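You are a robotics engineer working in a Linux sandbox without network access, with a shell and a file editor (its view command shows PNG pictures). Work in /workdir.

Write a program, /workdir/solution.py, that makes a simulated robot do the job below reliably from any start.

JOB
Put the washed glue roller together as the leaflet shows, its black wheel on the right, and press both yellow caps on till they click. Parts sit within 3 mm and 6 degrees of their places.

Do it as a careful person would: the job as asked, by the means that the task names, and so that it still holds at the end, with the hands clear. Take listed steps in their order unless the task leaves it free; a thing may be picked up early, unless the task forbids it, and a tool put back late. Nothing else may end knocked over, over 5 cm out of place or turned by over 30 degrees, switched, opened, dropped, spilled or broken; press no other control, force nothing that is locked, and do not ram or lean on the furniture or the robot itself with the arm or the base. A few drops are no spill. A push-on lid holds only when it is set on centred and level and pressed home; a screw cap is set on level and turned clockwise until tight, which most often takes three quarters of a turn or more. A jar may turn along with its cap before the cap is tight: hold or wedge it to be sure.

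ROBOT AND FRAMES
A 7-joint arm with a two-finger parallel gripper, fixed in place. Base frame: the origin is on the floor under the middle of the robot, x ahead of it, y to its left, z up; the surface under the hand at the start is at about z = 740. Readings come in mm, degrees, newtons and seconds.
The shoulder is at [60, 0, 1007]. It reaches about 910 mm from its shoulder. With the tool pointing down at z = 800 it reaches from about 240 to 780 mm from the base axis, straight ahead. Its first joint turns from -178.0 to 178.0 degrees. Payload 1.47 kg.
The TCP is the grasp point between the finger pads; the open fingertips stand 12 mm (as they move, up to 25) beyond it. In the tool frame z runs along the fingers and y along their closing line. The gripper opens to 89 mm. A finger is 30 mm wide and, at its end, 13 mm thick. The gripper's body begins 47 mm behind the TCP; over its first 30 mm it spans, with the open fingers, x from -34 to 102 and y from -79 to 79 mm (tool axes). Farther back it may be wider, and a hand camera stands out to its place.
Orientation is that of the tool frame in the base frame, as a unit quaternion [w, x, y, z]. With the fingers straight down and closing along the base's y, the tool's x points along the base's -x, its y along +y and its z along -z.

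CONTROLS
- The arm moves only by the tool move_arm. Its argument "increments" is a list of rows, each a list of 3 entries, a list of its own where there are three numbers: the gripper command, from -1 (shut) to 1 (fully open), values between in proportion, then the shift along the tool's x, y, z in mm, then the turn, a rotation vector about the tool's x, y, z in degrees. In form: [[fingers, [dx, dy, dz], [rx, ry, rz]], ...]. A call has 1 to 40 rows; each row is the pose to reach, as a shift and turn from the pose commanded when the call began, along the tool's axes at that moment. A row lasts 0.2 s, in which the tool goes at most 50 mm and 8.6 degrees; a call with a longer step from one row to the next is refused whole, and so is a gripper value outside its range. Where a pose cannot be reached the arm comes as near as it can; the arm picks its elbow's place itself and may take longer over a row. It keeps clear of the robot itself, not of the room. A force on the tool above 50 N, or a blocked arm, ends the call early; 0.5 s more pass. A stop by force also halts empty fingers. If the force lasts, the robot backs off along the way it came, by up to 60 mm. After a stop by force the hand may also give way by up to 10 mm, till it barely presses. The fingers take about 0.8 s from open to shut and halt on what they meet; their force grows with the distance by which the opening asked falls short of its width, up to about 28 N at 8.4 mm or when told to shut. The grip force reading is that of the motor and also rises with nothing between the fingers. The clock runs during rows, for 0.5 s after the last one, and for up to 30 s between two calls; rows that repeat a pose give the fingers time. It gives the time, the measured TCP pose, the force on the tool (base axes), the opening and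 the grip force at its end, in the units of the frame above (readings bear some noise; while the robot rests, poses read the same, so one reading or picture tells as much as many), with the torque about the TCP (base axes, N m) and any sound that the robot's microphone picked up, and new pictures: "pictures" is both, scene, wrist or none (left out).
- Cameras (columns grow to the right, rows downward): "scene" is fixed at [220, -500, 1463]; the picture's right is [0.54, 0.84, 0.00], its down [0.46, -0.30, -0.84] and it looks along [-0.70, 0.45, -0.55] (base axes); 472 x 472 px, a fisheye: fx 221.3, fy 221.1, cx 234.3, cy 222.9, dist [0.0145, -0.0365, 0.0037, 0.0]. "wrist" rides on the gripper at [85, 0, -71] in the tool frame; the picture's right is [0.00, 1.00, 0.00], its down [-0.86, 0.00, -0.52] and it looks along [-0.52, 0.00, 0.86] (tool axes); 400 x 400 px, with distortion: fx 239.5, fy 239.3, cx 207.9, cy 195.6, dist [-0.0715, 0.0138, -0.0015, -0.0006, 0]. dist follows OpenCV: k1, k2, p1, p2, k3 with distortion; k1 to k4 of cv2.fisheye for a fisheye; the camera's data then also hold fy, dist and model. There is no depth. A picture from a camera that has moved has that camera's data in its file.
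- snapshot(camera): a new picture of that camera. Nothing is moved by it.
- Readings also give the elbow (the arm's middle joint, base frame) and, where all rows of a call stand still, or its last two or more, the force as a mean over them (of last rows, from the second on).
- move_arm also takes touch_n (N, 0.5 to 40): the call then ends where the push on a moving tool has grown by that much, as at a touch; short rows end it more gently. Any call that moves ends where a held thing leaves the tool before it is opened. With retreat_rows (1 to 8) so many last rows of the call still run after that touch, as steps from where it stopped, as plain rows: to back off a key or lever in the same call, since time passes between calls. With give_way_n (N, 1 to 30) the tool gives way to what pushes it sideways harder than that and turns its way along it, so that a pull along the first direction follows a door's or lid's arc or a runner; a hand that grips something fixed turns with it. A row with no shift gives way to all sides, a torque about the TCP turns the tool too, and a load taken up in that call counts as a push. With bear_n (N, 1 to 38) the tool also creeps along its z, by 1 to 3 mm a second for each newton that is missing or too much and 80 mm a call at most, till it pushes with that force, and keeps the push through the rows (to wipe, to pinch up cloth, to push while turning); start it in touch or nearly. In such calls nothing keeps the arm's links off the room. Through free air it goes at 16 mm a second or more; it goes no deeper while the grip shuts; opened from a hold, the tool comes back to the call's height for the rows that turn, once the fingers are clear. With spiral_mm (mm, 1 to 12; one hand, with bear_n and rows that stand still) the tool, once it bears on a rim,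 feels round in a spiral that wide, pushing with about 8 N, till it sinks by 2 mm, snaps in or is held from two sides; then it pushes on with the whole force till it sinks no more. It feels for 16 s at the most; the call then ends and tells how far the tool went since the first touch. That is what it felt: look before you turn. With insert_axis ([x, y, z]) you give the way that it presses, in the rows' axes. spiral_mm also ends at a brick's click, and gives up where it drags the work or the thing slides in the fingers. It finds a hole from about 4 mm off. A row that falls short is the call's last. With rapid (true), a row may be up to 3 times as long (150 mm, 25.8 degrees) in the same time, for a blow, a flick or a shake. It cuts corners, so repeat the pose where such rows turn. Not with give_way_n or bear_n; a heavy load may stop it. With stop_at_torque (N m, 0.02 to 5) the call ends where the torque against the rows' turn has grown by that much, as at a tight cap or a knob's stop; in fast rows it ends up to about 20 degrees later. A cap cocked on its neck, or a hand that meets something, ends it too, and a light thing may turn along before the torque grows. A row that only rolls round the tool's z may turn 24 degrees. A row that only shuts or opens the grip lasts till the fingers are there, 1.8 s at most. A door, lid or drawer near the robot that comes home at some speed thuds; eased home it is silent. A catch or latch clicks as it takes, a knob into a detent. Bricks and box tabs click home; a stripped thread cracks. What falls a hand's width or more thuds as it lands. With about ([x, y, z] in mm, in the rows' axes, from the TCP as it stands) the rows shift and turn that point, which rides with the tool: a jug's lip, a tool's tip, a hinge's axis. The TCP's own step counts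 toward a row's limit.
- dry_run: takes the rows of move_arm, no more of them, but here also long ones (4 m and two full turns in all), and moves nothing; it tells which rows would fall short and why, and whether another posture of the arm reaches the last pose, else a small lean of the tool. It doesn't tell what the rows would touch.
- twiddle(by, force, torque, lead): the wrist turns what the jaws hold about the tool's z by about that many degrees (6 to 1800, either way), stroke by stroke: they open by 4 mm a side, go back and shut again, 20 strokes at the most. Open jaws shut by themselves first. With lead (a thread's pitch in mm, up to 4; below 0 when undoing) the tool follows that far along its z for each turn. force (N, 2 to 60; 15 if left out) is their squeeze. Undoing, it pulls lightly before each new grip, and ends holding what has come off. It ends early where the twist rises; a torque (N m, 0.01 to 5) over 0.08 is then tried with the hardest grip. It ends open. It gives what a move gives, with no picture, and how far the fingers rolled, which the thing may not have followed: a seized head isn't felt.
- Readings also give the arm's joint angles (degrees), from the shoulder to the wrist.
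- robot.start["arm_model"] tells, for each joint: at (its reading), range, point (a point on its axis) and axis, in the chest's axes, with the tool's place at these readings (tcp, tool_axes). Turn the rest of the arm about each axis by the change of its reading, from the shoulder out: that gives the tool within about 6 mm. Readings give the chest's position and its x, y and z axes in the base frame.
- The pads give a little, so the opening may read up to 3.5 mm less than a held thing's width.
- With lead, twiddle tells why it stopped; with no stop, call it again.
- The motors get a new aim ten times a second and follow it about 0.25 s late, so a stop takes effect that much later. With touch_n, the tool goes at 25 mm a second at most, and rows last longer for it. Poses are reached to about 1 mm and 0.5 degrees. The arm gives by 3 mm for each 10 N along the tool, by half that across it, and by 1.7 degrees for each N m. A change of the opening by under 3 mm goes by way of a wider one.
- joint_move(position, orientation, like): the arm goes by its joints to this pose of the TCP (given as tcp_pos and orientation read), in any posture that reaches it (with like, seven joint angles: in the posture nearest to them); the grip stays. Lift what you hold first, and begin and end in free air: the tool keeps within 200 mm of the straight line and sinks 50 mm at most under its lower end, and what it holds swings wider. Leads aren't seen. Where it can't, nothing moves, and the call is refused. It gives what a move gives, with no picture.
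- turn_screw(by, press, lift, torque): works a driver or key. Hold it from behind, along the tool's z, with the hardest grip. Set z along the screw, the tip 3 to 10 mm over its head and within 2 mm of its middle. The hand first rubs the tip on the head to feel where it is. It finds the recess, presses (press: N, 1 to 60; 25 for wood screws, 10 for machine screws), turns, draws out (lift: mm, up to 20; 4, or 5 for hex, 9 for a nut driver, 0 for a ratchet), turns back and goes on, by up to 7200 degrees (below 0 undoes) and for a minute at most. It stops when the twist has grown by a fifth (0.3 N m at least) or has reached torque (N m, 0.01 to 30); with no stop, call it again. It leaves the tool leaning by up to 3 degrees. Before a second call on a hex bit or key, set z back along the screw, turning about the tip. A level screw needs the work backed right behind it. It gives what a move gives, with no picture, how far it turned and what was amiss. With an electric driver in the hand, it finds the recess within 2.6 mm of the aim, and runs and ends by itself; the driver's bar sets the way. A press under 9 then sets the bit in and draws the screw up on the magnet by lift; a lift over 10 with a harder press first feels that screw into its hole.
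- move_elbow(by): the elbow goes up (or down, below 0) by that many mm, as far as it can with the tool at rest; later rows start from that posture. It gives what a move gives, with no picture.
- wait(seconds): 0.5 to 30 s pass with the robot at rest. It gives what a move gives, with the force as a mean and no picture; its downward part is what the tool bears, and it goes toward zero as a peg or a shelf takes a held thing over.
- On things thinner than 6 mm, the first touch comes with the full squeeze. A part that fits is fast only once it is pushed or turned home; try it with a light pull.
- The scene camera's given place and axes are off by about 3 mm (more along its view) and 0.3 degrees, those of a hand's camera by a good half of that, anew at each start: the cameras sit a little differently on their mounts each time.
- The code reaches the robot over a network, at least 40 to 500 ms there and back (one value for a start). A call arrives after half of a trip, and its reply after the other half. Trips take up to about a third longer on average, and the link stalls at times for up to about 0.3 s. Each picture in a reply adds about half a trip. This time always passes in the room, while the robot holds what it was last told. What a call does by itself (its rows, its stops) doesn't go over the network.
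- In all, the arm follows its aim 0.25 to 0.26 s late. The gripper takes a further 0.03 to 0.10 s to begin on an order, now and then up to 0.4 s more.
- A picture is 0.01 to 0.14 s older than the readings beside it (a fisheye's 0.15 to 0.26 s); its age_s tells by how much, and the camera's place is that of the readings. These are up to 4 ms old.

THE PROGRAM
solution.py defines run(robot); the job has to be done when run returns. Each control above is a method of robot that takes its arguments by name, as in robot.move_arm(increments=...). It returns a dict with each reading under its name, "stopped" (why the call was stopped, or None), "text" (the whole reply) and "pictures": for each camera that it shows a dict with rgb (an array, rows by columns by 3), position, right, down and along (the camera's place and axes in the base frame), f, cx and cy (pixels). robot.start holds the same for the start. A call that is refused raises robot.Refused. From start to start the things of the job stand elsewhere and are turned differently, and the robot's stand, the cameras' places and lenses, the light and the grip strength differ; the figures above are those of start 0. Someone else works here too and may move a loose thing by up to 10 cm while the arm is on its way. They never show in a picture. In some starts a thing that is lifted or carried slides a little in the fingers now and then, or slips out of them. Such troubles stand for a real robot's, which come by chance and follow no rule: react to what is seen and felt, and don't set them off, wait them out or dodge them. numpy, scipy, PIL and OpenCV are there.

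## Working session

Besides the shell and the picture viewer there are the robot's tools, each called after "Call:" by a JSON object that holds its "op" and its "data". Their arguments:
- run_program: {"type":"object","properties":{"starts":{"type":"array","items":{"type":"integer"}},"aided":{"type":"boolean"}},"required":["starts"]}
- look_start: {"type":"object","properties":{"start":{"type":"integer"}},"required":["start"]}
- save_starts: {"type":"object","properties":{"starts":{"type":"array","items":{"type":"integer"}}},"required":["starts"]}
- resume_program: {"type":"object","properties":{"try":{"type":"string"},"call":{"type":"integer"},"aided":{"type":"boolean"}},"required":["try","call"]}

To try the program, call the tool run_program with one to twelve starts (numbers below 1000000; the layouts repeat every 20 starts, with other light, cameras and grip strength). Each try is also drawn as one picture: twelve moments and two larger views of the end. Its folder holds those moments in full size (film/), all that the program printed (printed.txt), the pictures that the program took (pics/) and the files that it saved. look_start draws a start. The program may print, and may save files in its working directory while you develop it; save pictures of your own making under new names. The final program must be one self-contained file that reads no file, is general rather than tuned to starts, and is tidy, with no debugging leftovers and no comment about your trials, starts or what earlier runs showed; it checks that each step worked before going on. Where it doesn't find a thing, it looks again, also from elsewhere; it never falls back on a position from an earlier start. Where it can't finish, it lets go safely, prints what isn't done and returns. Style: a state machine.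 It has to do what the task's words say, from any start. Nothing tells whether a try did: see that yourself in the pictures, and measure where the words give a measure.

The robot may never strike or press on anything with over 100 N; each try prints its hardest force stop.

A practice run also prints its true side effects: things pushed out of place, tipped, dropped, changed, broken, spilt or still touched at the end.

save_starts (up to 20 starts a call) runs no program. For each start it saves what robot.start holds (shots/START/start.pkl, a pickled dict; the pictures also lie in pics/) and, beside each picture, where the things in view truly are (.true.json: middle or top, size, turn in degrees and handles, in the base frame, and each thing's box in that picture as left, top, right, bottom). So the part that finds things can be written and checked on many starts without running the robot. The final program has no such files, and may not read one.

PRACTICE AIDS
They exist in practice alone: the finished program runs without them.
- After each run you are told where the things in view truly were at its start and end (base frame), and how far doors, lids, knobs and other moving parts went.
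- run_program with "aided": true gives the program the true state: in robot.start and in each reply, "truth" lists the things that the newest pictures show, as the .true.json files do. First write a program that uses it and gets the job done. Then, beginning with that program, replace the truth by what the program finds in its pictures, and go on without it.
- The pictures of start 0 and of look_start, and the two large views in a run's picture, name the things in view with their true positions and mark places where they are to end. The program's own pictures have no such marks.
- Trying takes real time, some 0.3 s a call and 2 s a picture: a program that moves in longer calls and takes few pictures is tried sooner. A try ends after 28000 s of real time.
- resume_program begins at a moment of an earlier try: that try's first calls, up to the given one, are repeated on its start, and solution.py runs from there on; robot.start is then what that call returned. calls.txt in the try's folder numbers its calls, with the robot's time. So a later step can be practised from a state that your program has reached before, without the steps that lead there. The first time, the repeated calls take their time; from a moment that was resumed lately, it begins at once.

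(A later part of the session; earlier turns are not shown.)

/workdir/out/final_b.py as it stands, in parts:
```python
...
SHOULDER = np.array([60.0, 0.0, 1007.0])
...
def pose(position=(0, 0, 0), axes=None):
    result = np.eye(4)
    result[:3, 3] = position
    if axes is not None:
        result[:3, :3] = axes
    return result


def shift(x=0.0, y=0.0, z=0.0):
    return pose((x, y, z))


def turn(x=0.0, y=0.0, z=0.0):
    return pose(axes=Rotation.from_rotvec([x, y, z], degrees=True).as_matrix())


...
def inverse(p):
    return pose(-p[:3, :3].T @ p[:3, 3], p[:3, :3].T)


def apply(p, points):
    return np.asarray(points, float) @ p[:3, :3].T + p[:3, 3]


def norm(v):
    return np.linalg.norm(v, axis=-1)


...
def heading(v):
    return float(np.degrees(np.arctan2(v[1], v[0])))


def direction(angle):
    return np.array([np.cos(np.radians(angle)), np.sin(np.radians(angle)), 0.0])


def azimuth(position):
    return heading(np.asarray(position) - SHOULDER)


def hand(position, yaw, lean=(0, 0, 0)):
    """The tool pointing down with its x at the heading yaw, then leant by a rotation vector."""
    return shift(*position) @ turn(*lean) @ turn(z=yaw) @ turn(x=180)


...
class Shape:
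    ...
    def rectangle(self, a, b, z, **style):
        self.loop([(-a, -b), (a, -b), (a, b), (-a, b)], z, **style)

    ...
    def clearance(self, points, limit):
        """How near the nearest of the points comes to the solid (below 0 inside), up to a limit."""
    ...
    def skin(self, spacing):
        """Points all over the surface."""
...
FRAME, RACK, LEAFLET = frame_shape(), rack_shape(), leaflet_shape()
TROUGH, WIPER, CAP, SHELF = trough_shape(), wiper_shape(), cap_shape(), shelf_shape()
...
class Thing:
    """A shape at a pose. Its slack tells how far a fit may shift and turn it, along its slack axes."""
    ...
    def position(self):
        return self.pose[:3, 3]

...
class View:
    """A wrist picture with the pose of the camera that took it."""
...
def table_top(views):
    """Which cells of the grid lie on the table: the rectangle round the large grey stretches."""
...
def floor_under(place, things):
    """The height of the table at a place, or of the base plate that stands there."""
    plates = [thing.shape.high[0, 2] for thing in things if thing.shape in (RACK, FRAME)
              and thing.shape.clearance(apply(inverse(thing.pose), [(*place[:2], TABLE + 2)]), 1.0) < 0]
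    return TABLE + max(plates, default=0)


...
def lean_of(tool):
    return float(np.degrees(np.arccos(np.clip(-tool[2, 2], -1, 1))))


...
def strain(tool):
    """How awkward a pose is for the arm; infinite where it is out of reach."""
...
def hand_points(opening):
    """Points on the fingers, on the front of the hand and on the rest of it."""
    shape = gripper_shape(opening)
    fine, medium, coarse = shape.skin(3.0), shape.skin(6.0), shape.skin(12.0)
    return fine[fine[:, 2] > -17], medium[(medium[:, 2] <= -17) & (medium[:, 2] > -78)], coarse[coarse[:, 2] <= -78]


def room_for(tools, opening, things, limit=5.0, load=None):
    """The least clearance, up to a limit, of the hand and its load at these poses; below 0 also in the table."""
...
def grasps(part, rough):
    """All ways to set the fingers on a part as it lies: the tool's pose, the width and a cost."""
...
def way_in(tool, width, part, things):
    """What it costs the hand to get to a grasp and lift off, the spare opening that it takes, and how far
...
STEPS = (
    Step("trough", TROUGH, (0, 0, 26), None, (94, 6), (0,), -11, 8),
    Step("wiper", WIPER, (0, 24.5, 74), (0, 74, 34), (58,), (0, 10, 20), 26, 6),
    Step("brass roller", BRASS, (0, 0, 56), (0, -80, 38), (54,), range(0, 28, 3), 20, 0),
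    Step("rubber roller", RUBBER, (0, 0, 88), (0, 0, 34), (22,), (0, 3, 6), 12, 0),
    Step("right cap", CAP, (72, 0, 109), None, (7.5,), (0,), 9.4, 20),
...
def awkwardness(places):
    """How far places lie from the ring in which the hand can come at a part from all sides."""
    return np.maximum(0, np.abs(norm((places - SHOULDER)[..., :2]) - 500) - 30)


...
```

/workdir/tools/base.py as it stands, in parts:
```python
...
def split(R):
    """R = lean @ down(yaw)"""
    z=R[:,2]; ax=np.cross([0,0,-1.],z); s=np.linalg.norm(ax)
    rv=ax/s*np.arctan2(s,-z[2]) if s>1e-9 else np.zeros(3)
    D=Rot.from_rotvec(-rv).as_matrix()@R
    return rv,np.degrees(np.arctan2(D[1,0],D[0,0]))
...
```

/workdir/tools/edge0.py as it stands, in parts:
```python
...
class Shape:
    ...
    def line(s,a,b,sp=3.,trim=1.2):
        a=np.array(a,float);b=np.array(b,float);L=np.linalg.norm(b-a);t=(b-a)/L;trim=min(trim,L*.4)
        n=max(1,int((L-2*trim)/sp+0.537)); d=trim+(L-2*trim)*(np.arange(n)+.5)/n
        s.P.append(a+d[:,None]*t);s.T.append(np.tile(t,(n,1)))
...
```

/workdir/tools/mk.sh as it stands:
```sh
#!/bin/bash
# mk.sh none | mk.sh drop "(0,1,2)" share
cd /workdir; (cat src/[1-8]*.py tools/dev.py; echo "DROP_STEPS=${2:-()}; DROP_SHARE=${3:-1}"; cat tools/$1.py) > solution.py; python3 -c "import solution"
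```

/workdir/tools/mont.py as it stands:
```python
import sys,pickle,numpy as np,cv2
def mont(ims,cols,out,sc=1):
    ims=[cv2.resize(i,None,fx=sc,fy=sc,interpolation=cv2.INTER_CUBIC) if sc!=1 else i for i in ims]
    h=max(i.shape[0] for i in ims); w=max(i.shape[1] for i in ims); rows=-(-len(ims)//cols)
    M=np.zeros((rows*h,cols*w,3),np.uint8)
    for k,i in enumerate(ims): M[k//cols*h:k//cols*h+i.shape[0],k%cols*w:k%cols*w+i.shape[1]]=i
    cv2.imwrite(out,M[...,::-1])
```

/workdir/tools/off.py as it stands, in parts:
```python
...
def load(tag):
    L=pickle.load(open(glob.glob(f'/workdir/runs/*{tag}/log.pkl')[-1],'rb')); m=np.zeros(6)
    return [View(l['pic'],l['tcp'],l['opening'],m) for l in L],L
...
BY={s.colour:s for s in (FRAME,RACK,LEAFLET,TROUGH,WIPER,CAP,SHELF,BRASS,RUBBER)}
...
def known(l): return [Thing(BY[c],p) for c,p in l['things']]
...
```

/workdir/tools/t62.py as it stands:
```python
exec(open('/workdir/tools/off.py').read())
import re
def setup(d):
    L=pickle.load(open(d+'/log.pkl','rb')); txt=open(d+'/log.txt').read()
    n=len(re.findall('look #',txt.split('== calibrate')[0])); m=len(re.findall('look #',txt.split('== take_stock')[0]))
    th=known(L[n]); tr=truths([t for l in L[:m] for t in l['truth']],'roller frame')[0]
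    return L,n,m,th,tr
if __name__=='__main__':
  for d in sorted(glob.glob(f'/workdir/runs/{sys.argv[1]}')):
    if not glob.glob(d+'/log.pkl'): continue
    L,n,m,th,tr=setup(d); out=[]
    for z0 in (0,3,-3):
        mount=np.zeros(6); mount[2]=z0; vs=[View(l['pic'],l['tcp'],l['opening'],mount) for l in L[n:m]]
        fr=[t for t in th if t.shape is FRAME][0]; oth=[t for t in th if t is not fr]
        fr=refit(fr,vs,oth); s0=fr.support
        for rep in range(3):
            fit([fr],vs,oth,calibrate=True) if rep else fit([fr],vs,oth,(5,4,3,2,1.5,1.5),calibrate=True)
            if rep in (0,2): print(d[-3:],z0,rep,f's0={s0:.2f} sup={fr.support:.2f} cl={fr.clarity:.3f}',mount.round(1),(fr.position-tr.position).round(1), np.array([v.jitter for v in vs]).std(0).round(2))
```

View /workdir/out/a.png

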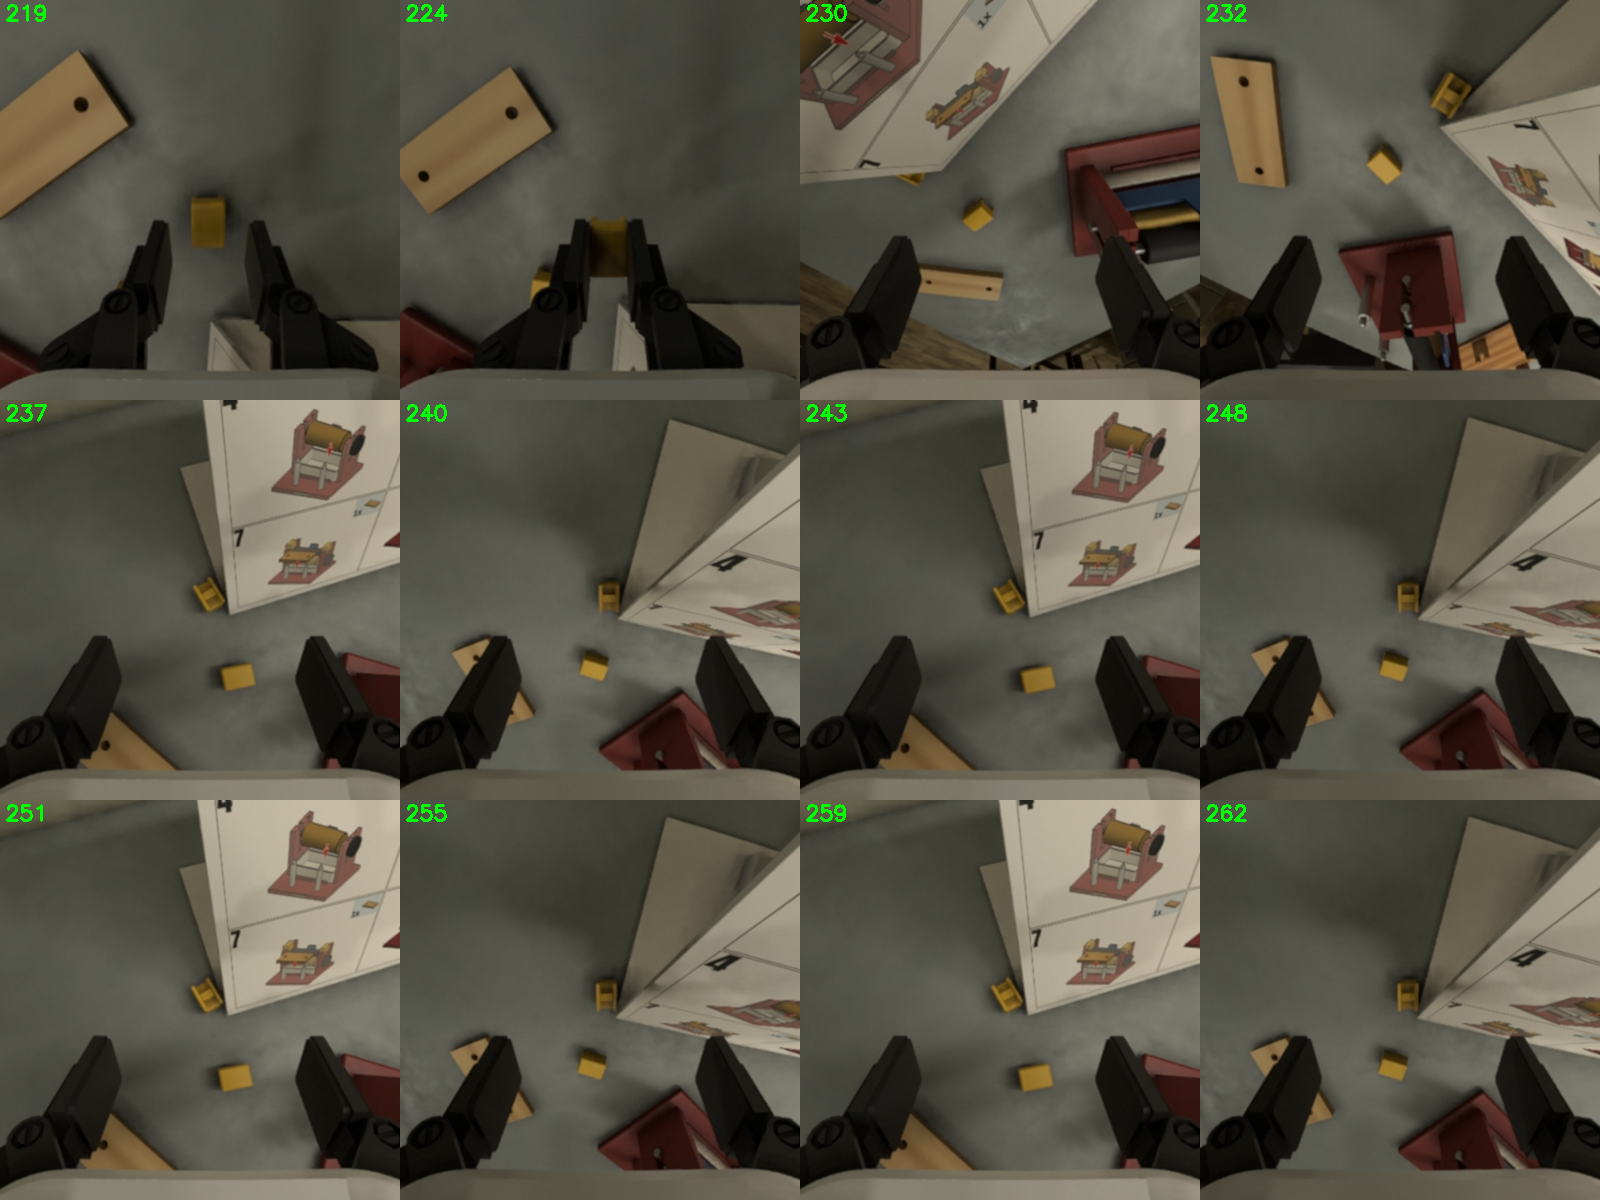

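```bash
cd /workdir; export OMP_NUM_THREADS=1 OPENBLAS_NUM_THREADS=1; cat > tools/t67.py <<'EOF'
exec(open('/workdir/tools/t62.py').read().split("if __name__")[0])
L,n,m,th,tr=setup('/workdir/runs/036_start160'); th=known(L[m])
for t in th: print(t.shape.colour,t.position.round(1),round(heading(t.pose[:3,0])))
fr=[t for t in th if t.shape is FRAME][0]
oth=[t for t in th if t.shape in (FRAME,RACK,LEAFLET,SHELF)]+[Thing(s.shape,fr.pose@shift(*s.seat)) for s in STEPS[:4]]+[Thing(CAP,shift(219,644,749.8)@turn(z=38))]
part=Thing(CAP,shift(275,703,740)@turn(z=-32)@CAP.rests[1])
le=[t for t in th if t.shape is LEAFLET][0]
print('cap in leaflet',apply(inverse(le.pose),part.position), LEAFLET.clearance(apply(inverse(le.pose)@part.pose,CAP.shell),30))
for rough in (False,True):
    n=ok=0; rs=[]
    for tool,width,cost in grasps(part,rough):
        n+=1
        s=strain(tool); s2=strain(tool@shift(z=-70))
        if s+s2<np.inf:
            ok+=1; r=room_for([tool],width,oth); rs.append((r,round(lean_of(tool)),width,way_in(tool,width,part,oth)[0]))
    print(rough,n,ok,sorted(rs)[::-1][:12])
EOF
python3 tools/t67.py
```

```text
red [250.2 460.7 738.9] -79
oak [397.9 271.1 740. ] -45
white [416.6 527.3 740. ] -45
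white [948.7 -41.1 740. ] -45
blue [450.4 323.3 774. ] -45
brass [341.2 214.7 778. ] -45
black [397.9 271.1 774. ] -45
yellow [218.6 643.1 749.7] 38
yellow [208.7 726.2 749.8] 48
beech [103.5 680.1 744.7] 80
grey [ 17.  521.9 754. ] 164
cap in leaflet [-224.34   15.93   19.97] 1.8916341336412756
False 342 61 [(np.float64(-8.279778919173538), 30, 28, inf), (np.float64(-8.279778919173538), 30, 28, inf), (np.float64(-8.280342455883073), 30, 28, inf), (np.float64(-8.280342455883073), 30, 28, inf), (np.float64(-9.35359739145784), 30, 28, inf), (np.float64(-9.35359739145784), 30, 28, inf), (np.float64(-9.354160928167431), 30, 28, inf), (np.float64(-9.354160928167431), 30, 28, inf), (np.float64(-9.53901884043736), 45, 20, inf), (np.float64(-9.692221978965847), 37, 28, inf), (np.float64(-9.692221978965847), 37, 28, inf), (np.float64(-9.692785515675439), 37, 28, inf)]
True 1710 493 [(np.float64(-7.6388706577832295), 12, np.float64(30.066202261079297), inf), (np.float64(-7.6388706577832295), 12, np.float64(30.066202261079297), inf), (np.float64(-7.6394341944928215), 12, np.float64(30.066202261079297), inf), (np.float64(-7.6394341944928215), 12, np.float64(30.066202261079297), inf), (np.float64(-7.679270274375369), 12, np.float64(30.066202261079297), inf), (np.float64(-7.679270274375369), 12, np.float64(30.066202261079297), inf), (np.float64(-8.279778919173538), 30, 28, inf), (np.float64(-8.279778919173538), 30, 28, inf), (np.float64(-8.280342455883073), 30, 28, inf), (np.float64(-8.280342455883073), 30, 28, inf), (np.float64(-9.24044321741466), 60, np.float64(33.45743359145854), inf), (np.float64(-9.24044321741466), 60, np.float64(33.45743359145854), inf)]
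```

```bash
cd /workdir; export OMP_NUM_THREADS=1 OPENBLAS_NUM_THREADS=1; cat > tools/mc_make.py <<'EOF'
exec(open('/workdir/tools/t62.py').read().split("if __name__")[0])
ds=[d for d in sorted(glob.glob('/workdir/runs/03[1-7]*')) if glob.glob(d+'/log.pkl')]
lay={}
for d in ds:
    k=int(d.split('start')[1])%20
    try: L,n,m,th,tr=setup(d)
    except Exception: continue
    th=known(L[m]); caps=[t for t in th if t.shape is CAP]
    if len(th)<10 or len(caps)<2 or norm(caps[0].position-caps[1].position)<15: continue
    mount=L[m]['mount']; vs=[View(l['pic'],l['tcp'],l['opening'],mount) for l in L[:n]]
    lay[k]=(L[m]['things'],table_top(vs))
print(sorted(lay)); pickle.dump(lay,open('/workdir/out/layouts.pkl','wb'))
EOF
python3 tools/mc_make.py
cat > tools/mc_lib.py <<'EOF'
exec(open('/workdir/tools/off.py').read())
LAY=pickle.load(open('/workdir/out/layouts.pkl','rb'))
def scene(k,si):
    th=[Thing(BY[c],p) for c,p in LAY[k][0]]; fr=[t for t in th if t.shape is FRAME][0]
    fixed=[t for t in th if t.shape in (FRAME,RACK,LEAFLET)]; loose=[t for t in th if t not in fixed]; by={}
    for i,s in enumerate(STEPS):
        by[i]=[t for t in loose if t.shape is s.shape and t not in by.values()][0]
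    return fr,by[si],fixed+[Thing(s.shape,fr.pose@shift(*s.seat)) for s in STEPS[:si]]+[by[i] for i in range(si+1,7)]
def sample(k,si,rng,ri=None):
    fr,src,oth=scene(k,si); sh=src.shape
    while True:
        u=max(0,rng.uniform(-0.6,1)); p=src.position*(1-u)+fr.position*u+np.r_[rng.normal(0,55 if sh is CAP else 30,2),0]
        r=rng.integers(len(sh.rests)) if ri is None else ri
        if sh is WIPER: r=0
        if sh.rolls or sh is SHELF: r=0
        at=shift(p[0],p[1],floor_under(p,oth))@turn(z=rng.uniform(0,360))@sh.rests[r]
        pts=apply(at,sh.shell)
        if not LAY[k][1][int(round((p[1]+700)/6)),int(round((p[0]+300)/6))]: continue
        if min(o.shape.clearance(apply(inverse(o.pose),pts+0.5*Z),1.0) for o in oth)>=0: return fr,Thing(sh,at),oth,r
def graspable(part,oth,rough):
    for tool,width,cost in sorted(grasps(part,rough),key=lambda g:g[2]+(lean_of(g[0])/25)**2):
        if strain(tool)+strain(tool@shift(z=-70))<np.inf and way_in(tool,width,part,oth)[0]<np.inf: return tool,width,cost
    return None
EOF
cat > tools/mc1.py <<'EOF'
exec(open('/workdir/tools/mc_lib.py').read())
rng=np.random.default_rng(int(sys.argv[1])); bad=[]
for si,N in ((4,25),(5,25),(0,6),(1,6),(2,6),(3,6),(6,6)):
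    c=[0,0,0]; t0=time.time()
    for k in LAY:
        for _ in range(N):
            fr,part,oth,r=sample(k,si,rng); c[0]+=1
            if not graspable(part,oth,False):
                c[1]+=1
                if not graspable(part,oth,True): c[2]+=1; bad.append((k,si,r,part.pose))
    print(STEPS[si].name,c,f'{time.time()-t0:.0f}s',flush=True)
pickle.dump(bad,open(f'/workdir/out/bad{sys.argv[1]}.pkl','wb'))
EOF
(python3 tools/mc1.py 0 > out/mc0.txt 2>&1 &  python3 tools/mc1.py 1 > out/mc1.txt 2>&1; wait); cat out/mc0.txt out/mc1.txt
```

```text
[0, 1, 2, 3, 4, 5, 6, 7, 8, 9, 10, 11, 12, 13, 14, 15, 16, 17, 18, 19]
right cap [500, 32, 24] 68s
left cap [500, 9, 2] 40s
trough [120, 0, 0] 4s
wiper [120, 32, 32] 110s
brass roller [120, 2, 2] 35s
rubber roller [120, 0, 0] 21s
shelf [120, 2, 2] 3s
right cap [500, 34, 12] 60s
left cap [500, 10, 5] 44s
trough [120, 0, 0] 4s
wiper [120, 41, 41] 131s
brass roller [120, 2, 2] 31s
rubber roller [120, 0, 0] 14s
shelf [120, 2, 2] 2s
```

```bash
cd /workdir; export OMP_NUM_THREADS=1 OPENBLAS_NUM_THREADS=1; cat >> tools/mc_lib.py <<'EOF'
COL={'red':(200,60,60),'oak':(190,130,70),'white':(230,230,230),'blue':(60,100,255),'brass':(200,170,40),'black':(90,90,90),'yellow':(255,230,0),'beech':(230,190,130),'grey':(170,170,170)}
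def topview(part,oth,tool=None,width=0,size=200,half=150):
    im=np.zeros((size,size,3),np.uint8); c=part.position; R=turn(z=90-azimuth(c))
    def put(pts,col):
        q=apply(R,pts-c)*size/2/half
        for x,y,z in q[np.argsort(q[:,2])]:
            u,v=int(size/2+x),int(size/2-y)
            if 0<=u<size and 0<=v<size: im[v,u]=col
    for o in oth: put(apply(o.pose,o.shape.skin(4.0)) if o.shape is not LEAFLET else apply(o.pose,o.shape.shell),COL[o.shape.colour])
    put(apply(part.pose,part.shape.skin(1.5)),(0,255,0))
    if tool is not None: put(apply(tool,np.vstack(hand_points(round(width))[:2])),(255,0,255))
    cv2.putText(im,f'r{norm((c-SHOULDER)[:2]):.0f} z{c[2]:.0f}',(2,12),0,.4,(255,255,255),1); cv2.rectangle(im,(0,0),(size-1,size-1),(80,80,80))
    return im
def sheet(ims,cols=8):
    ims=ims+[ims[0]*0]*(-len(ims)%cols)
    cv2.imwrite('/workdir/out/a.png',np.vstack([np.hstack(ims[i:i+cols]) for i in range(0,len(ims),cols)])[:,:,::-1])
EOF
cat > tools/mc2.py <<'EOF'
exec(open('/workdir/tools/mc_lib.py').read())
bad=sum((pickle.load(open(f'/workdir/out/bad{i}.pkl','rb')) for i in (0,1)),[])
sel=eval(sys.argv[1]); ims=[]
for k,si,r,p in [b for b in bad if b[1] in sel][:48]:
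    fr,src,oth=scene(k,si); ims.append(topview(Thing(src.shape,p),oth))
sheet(ims)
EOF
python3 tools/mc2.py "(1,)"; cp out/a.png out/b.png; python3 tools/mc2.py "(4,5)"
```

```text
(no output)
```

View /workdir/out/b.png

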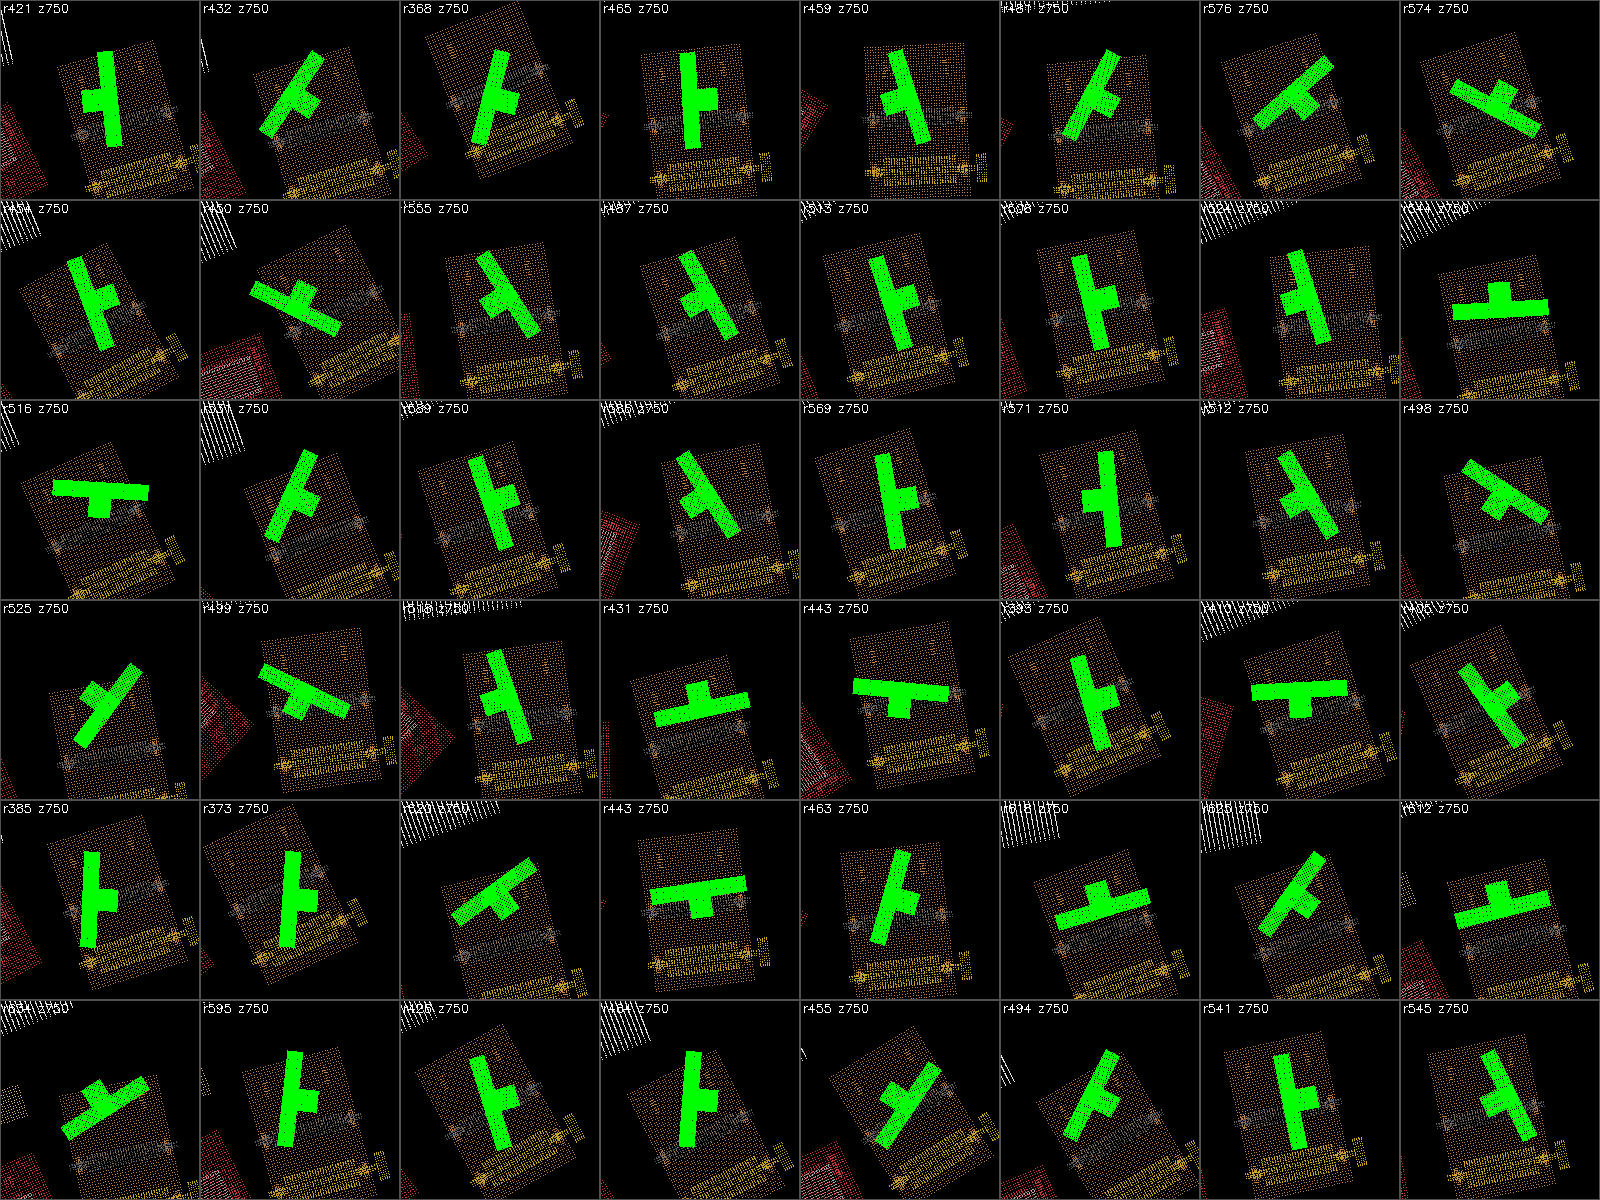

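View /workdir/out/a.png

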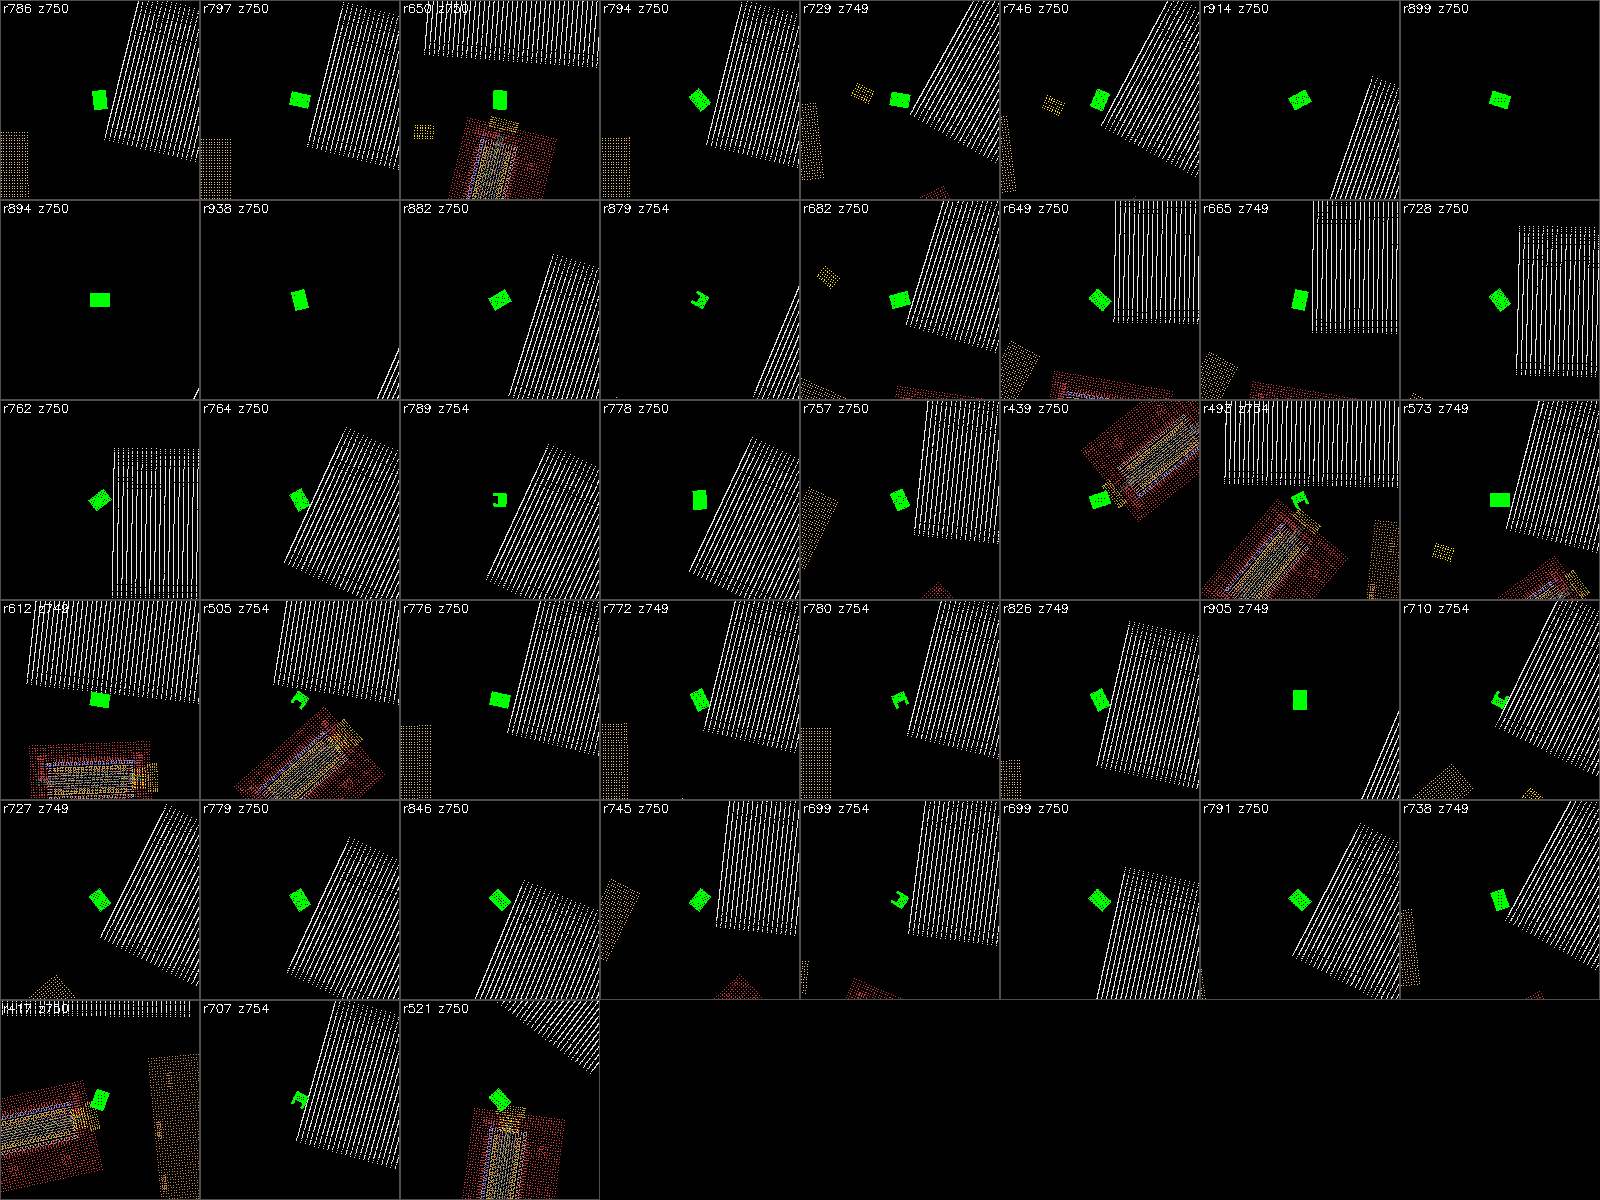

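```bash
cd /workdir; export OMP_NUM_THREADS=1 OPENBLAS_NUM_THREADS=1; cat > tools/dragdev.py <<'EOF'
def gap_to(things, shape, at, limit):
    """How near a shape at that pose comes to the things, up to a limit; what it lies on does not count."""
    points = apply(shift(z=2) @ at, shape.shell)
    return min(thing.shape.clearance(apply(inverse(thing.pose), points), limit) for thing in things)


def plan_drag(part, things, pulls):
    """The tool's first and last pose for drawing a part out into the open by one of the pulls, or None.

    The shut fingertips bear on its top.
    """
    points = apply(part.pose, part.shape.shell)
    top = points[points[:, 2] > points[:, 2].max() - 2].mean(0)
    tips = hand_points(0)[0]
    tools = []
    for lean, side, yaw in itertools.product((0, 15, 30, 45, 58), range(0, 360, 30), range(0, 360, 45)):
        tool = hand((0, 0, 0), yaw, lean * direction(side))
        at = apply(tool, tips)
        tool = shift(*top - at[at[:, 2] < at[:, 2].min() + 1].mean(0)) @ tool
        cost = (lean / 25) ** 2 + strain(tool) + strain(tool @ shift(z=-70))
        if cost < np.inf and (lean or not side):
            room = room_for([tool @ shift(z=-back) for back in (0, 20, 45)], 0, things)
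            tools += [(cost - room, tool)] * bool(room > 1.5)
    least = min(0, gap_to(things, part.shape, part.pose, 1.0))
    for pull in sorted(pulls, key=lambda pull: awkwardness(top + pull) / 4 - gap_to(things, part.shape, shift(*pull) @ part.pose, 40.0)):
        stages = [shift(*share * pull) for share in np.linspace(0, 1, 7)[1:]]
        if min(gap_to(things, part.shape, stage @ part.pose, 1.0) for stage in stages) >= least - 0.5:
            for _, tool in sorted(tools, key=lambda option: option[0]):
                if strain(stages[-1] @ tool) < np.inf and room_for([stage @ tool for stage in stages], 0, things) > 1.5:
                    return tool, stages[-1] @ tool
    return None
EOF
cat > tools/mc3.py <<'EOF'
exec(open('/workdir/tools/mc_lib.py').read())
exec(open('/workdir/tools/dragdev.py').read())
bad=sum((pickle.load(open(f'/workdir/out/bad{i}.pkl','rb')) for i in (0,1)),[])
sel=eval(sys.argv[1]); ims=[]; c=[0,0,0]
for k,si,r,p in [(0,4,1,shift(275,703,740)@turn(z=-32)@CAP.rests[1])]*(4 in sel)+[b for b in bad if b[1] in sel][:47]:
    fr,src,oth=scene(k,si); part=Thing(src.shape,p); t0=time.time()
    d=plan_drag(part,oth,[55*direction(a) for a in range(0,360,20)]); dt=time.time()-t0; c[0]+=1
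    im=topview(part,oth,d and d[0],0)
    if d:
        c[1]+=1; end=Thing(part.shape,d[1]@inverse(d[0])@p); g=graspable(end,oth,False); c[2]+=bool(g)
        v=apply(turn(z=90-azimuth(part.position)),end.position-part.position)*200/300
        cv2.line(im,(100,100),(int(100+v[0]),int(100-v[1])),(0,255,255) if g else (255,0,0),2)
        cv2.putText(im,f'lean {lean_of(d[0]):.0f} {dt:.0f}s',(2,192),0,.4,(255,255,255),1)
    ims.append(im)
print(c); sheet(ims)
EOF
python3 tools/mc3.py "(4,5)"
```

```text
[44, 27, 27]
```

View /workdir/out/a.png

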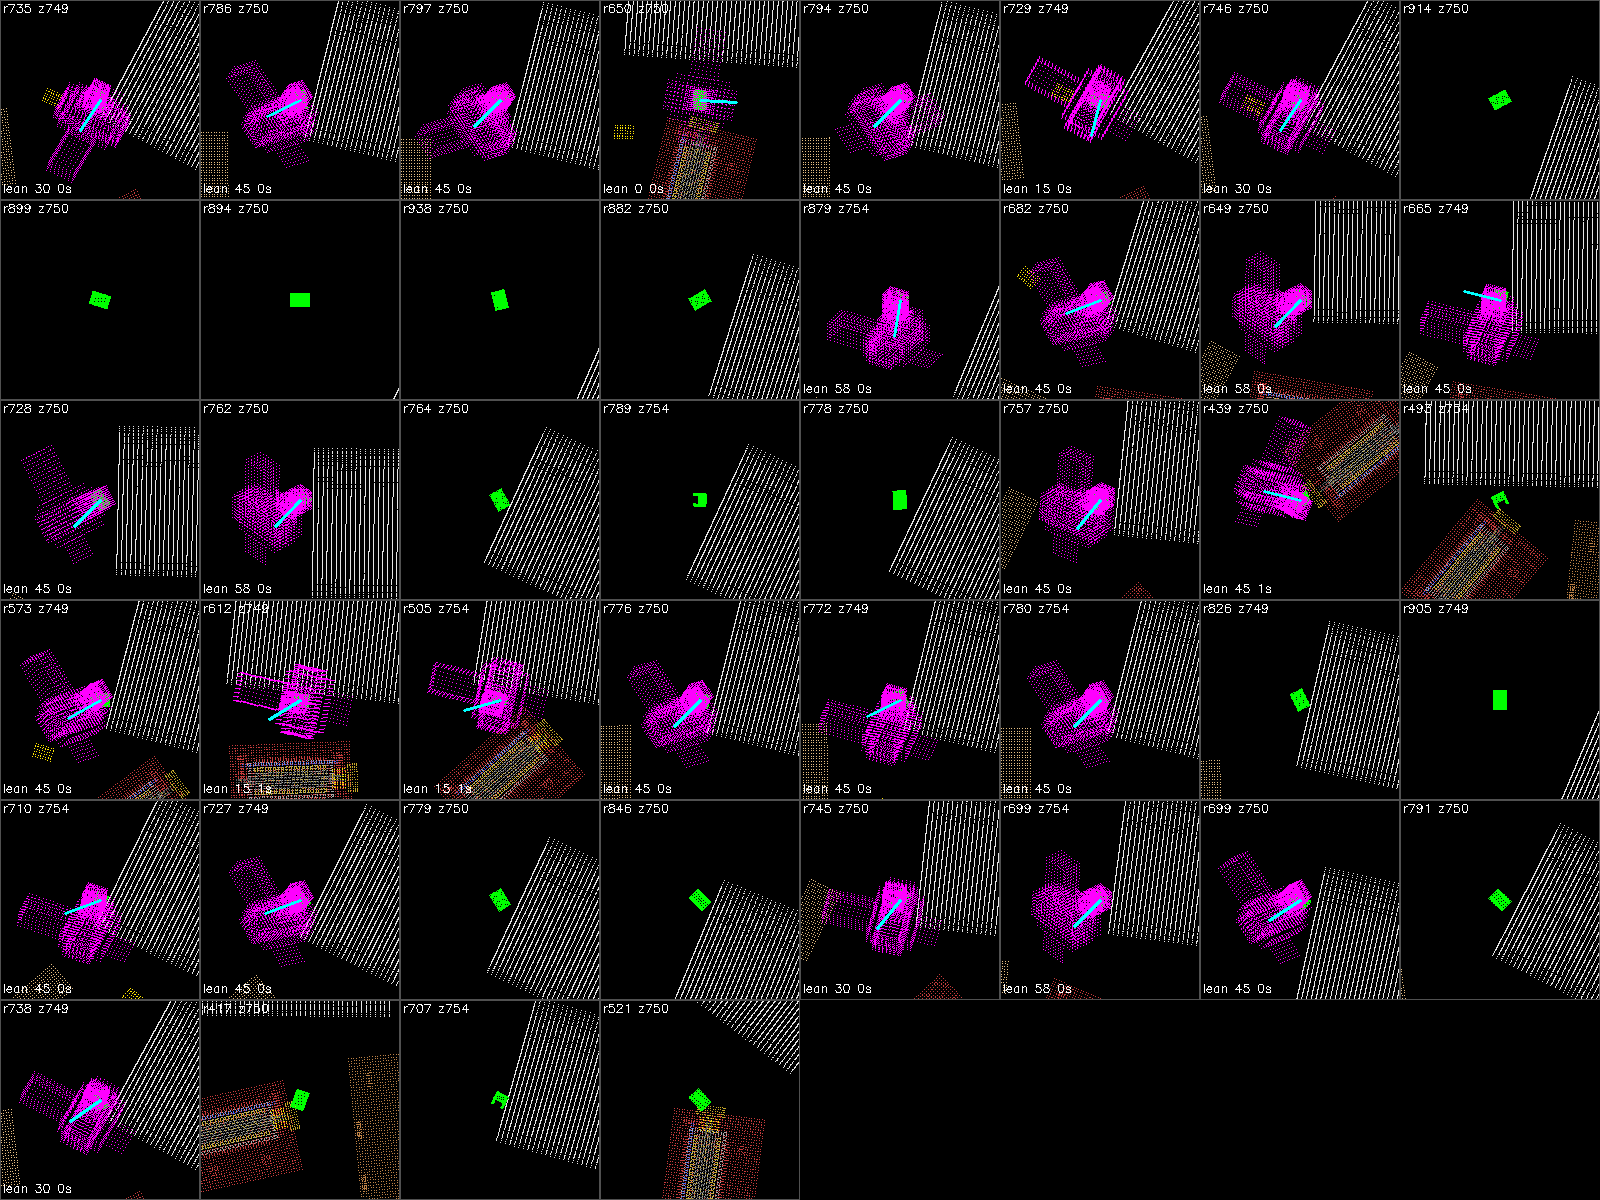

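```bash
cd /workdir; python3 - <<'EOF'
import cv2,glob,numpy as np,json
fs=sorted(glob.glob('runs/038_start241/pics/*wrist.png'))
print(len(fs))
sel=fs[16:46]
ims=[cv2.resize(cv2.imread(f),(267,267),interpolation=cv2.INTER_AREA) for f in sel]
for im,f in zip(ims,sel):
    j=json.load(open(f[:-3]+'json')); cv2.putText(im,f[-13:-10]+' '+str(np.round(j['position']).astype(int)),(5,15),0,.45,(0,255,0),1)
cv2.imwrite('out/a.png',np.vstack([np.hstack(ims[i:i+6]) for i in range(0,30,6)]))
EOF
```

```text
121
```

View /workdir/out/a.png

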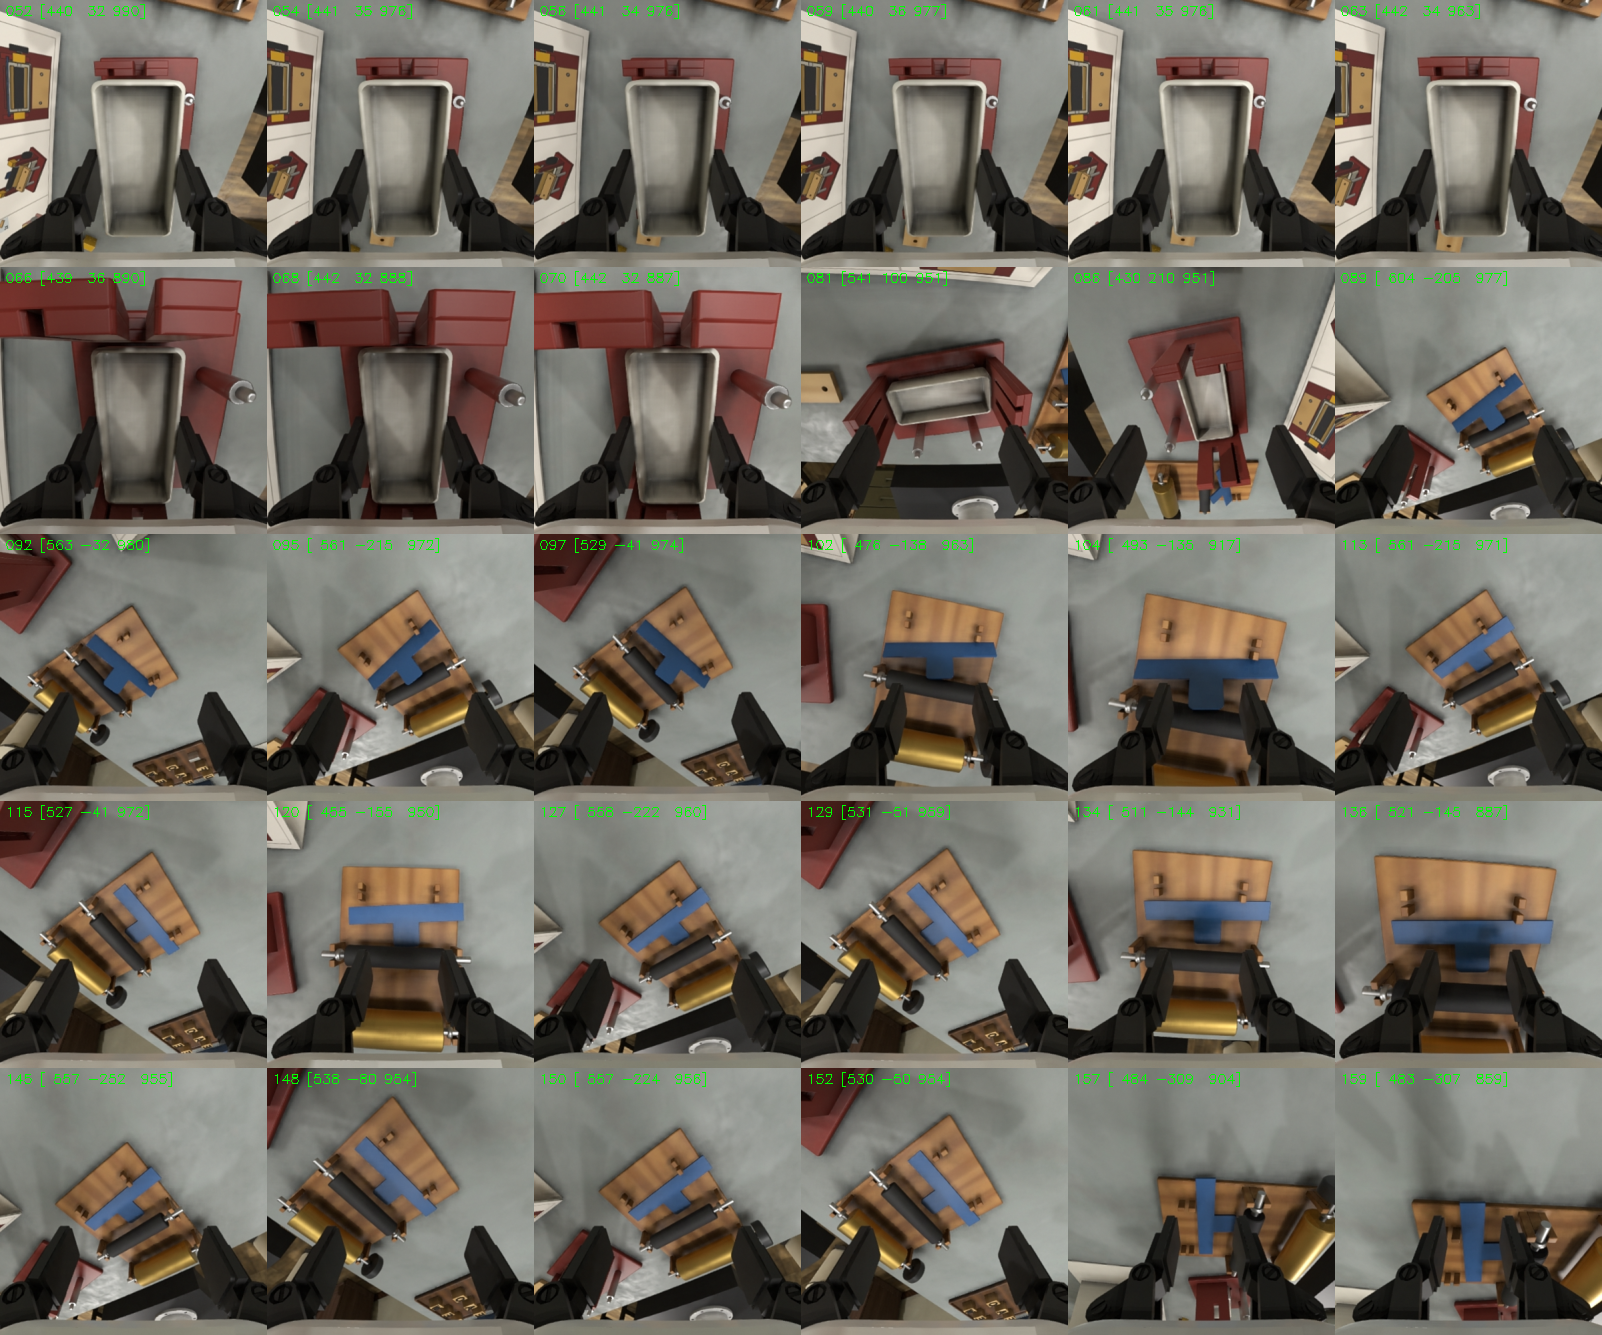

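```bash
cd /workdir; tools/mk.sh none
```

```text
(no output)
```

Call:
{"op": "run_program", "data": {"starts": [241,261], "aided": true}}

```text
start 241: the program ran to its end; ended at 422 s after 257 calls; force stops 0; side effects: none; picture: runs/039_start241/film.png
truly, at the start (base frame, mm): roller frame middle [416.0, 96.0, 793.0], turned -80.0 degrees; glue trough middle [335.0, 295.0, 754.0], turned -117.0 degrees; glue wiper middle [458.0, -143.0, 765.0], turned -79.0 degrees; brass roller middle [344.0, -149.0, 778.0], turned -90.0 degrees; rubber roller middle [424.0, -140.0, 774.0], turned -90.0 degrees; feed shelf middle [433.0, 305.0, 745.0], turned -90.0 degrees; bearing cap middle [492.0, 397.0, 750.0], turned 66.0 degrees; bearing cap middle [517.0, 327.0, 750.0], turned 44.0 degrees; roller leaflet middle [664.0, 200.0, 873.0], turned -93.0 degrees
truly, at the end (base frame, mm): roller frame middle [416.0, 96.0, 793.0], turned -80.0 degrees; glue trough middle [429.0, 98.0, 766.0], turned 100.0 degrees; glue wiper middle [454.0, 103.0, 814.0], turned -80.0 degrees; brass roller middle [431.0, 88.0, 796.0], turned -80.0 degrees; rubber roller middle [429.0, 99.0, 828.0], turned -80.0 degrees; feed shelf middle [374.0, 89.0, 811.0], turned -80.0 degrees; bearing cap middle [442.0, 27.0, 849.0], turned 100.0 degrees; bearing cap middle [416.0, 169.0, 849.0], turned 100.0 degrees; roller leaflet middle [664.0, 200.0, 873.0], turned -93.0 degrees
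The glue roller is put together.

start 261: the program ran to its end; ended at 465 s after 265 calls; force stops 0; side effects: none; picture: runs/039_start261/film.png
truly, at the start (base frame, mm): roller frame middle [416.0, 96.0, 793.0], turned -80.0 degrees; glue trough middle [335.0, 295.0, 754.0], turned -117.0 degrees; glue wiper middle [458.0, -143.0, 765.0], turned -79.0 degrees; brass roller middle [344.0, -149.0, 778.0], turned -90.0 degrees; rubber roller middle [424.0, -140.0, 774.0], turned -90.0 degrees; feed shelf middle [433.0, 305.0, 745.0], turned -90.0 degrees; bearing cap middle [492.0, 397.0, 750.0], turned 66.0 degrees; bearing cap middle [517.0, 327.0, 750.0], turned 44.0 degrees; letter o block middle [398.0, -459.0, 757.0], turned -90.0 degrees; letter w block middle [334.0, -459.0, 757.0], turned -88.0 degrees; metal spacer middle [462.0, -459.0, 755.0], turned -90.0 degrees; letter a block middle [398.0, -515.0, 757.0], turned -90.0 degrees; letter f block middle [462.0, -515.0, 757.0], turned -89.0 degrees; letter e block middle [334.0, -515.0, 757.0], turned -87.0 degrees
truly, at the end (base frame, mm): roller frame middle [416.0, 96.0, 793.0], turned -80.0 degrees; glue trough middle [429.0, 98.0, 766.0], turned 101.0 degrees; glue wiper middle [454.0, 103.0, 814.0], turned -80.0 degrees; brass roller middle [431.0, 89.0, 796.0], turned -80.0 degrees; rubber roller middle [429.0, 98.0, 828.0], turned -80.0 degrees; feed shelf middle [375.0, 88.0, 811.0], turned 100.0 degrees; bearing cap middle [416.0, 169.0, 849.0], turned 100.0 degrees; bearing cap middle [442.0, 27.0, 849.0], turned 100.0 degrees; roller leaflet middle [664.0, 200.0, 873.0], turned -93.0 degrees
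The glue roller is put together.
```

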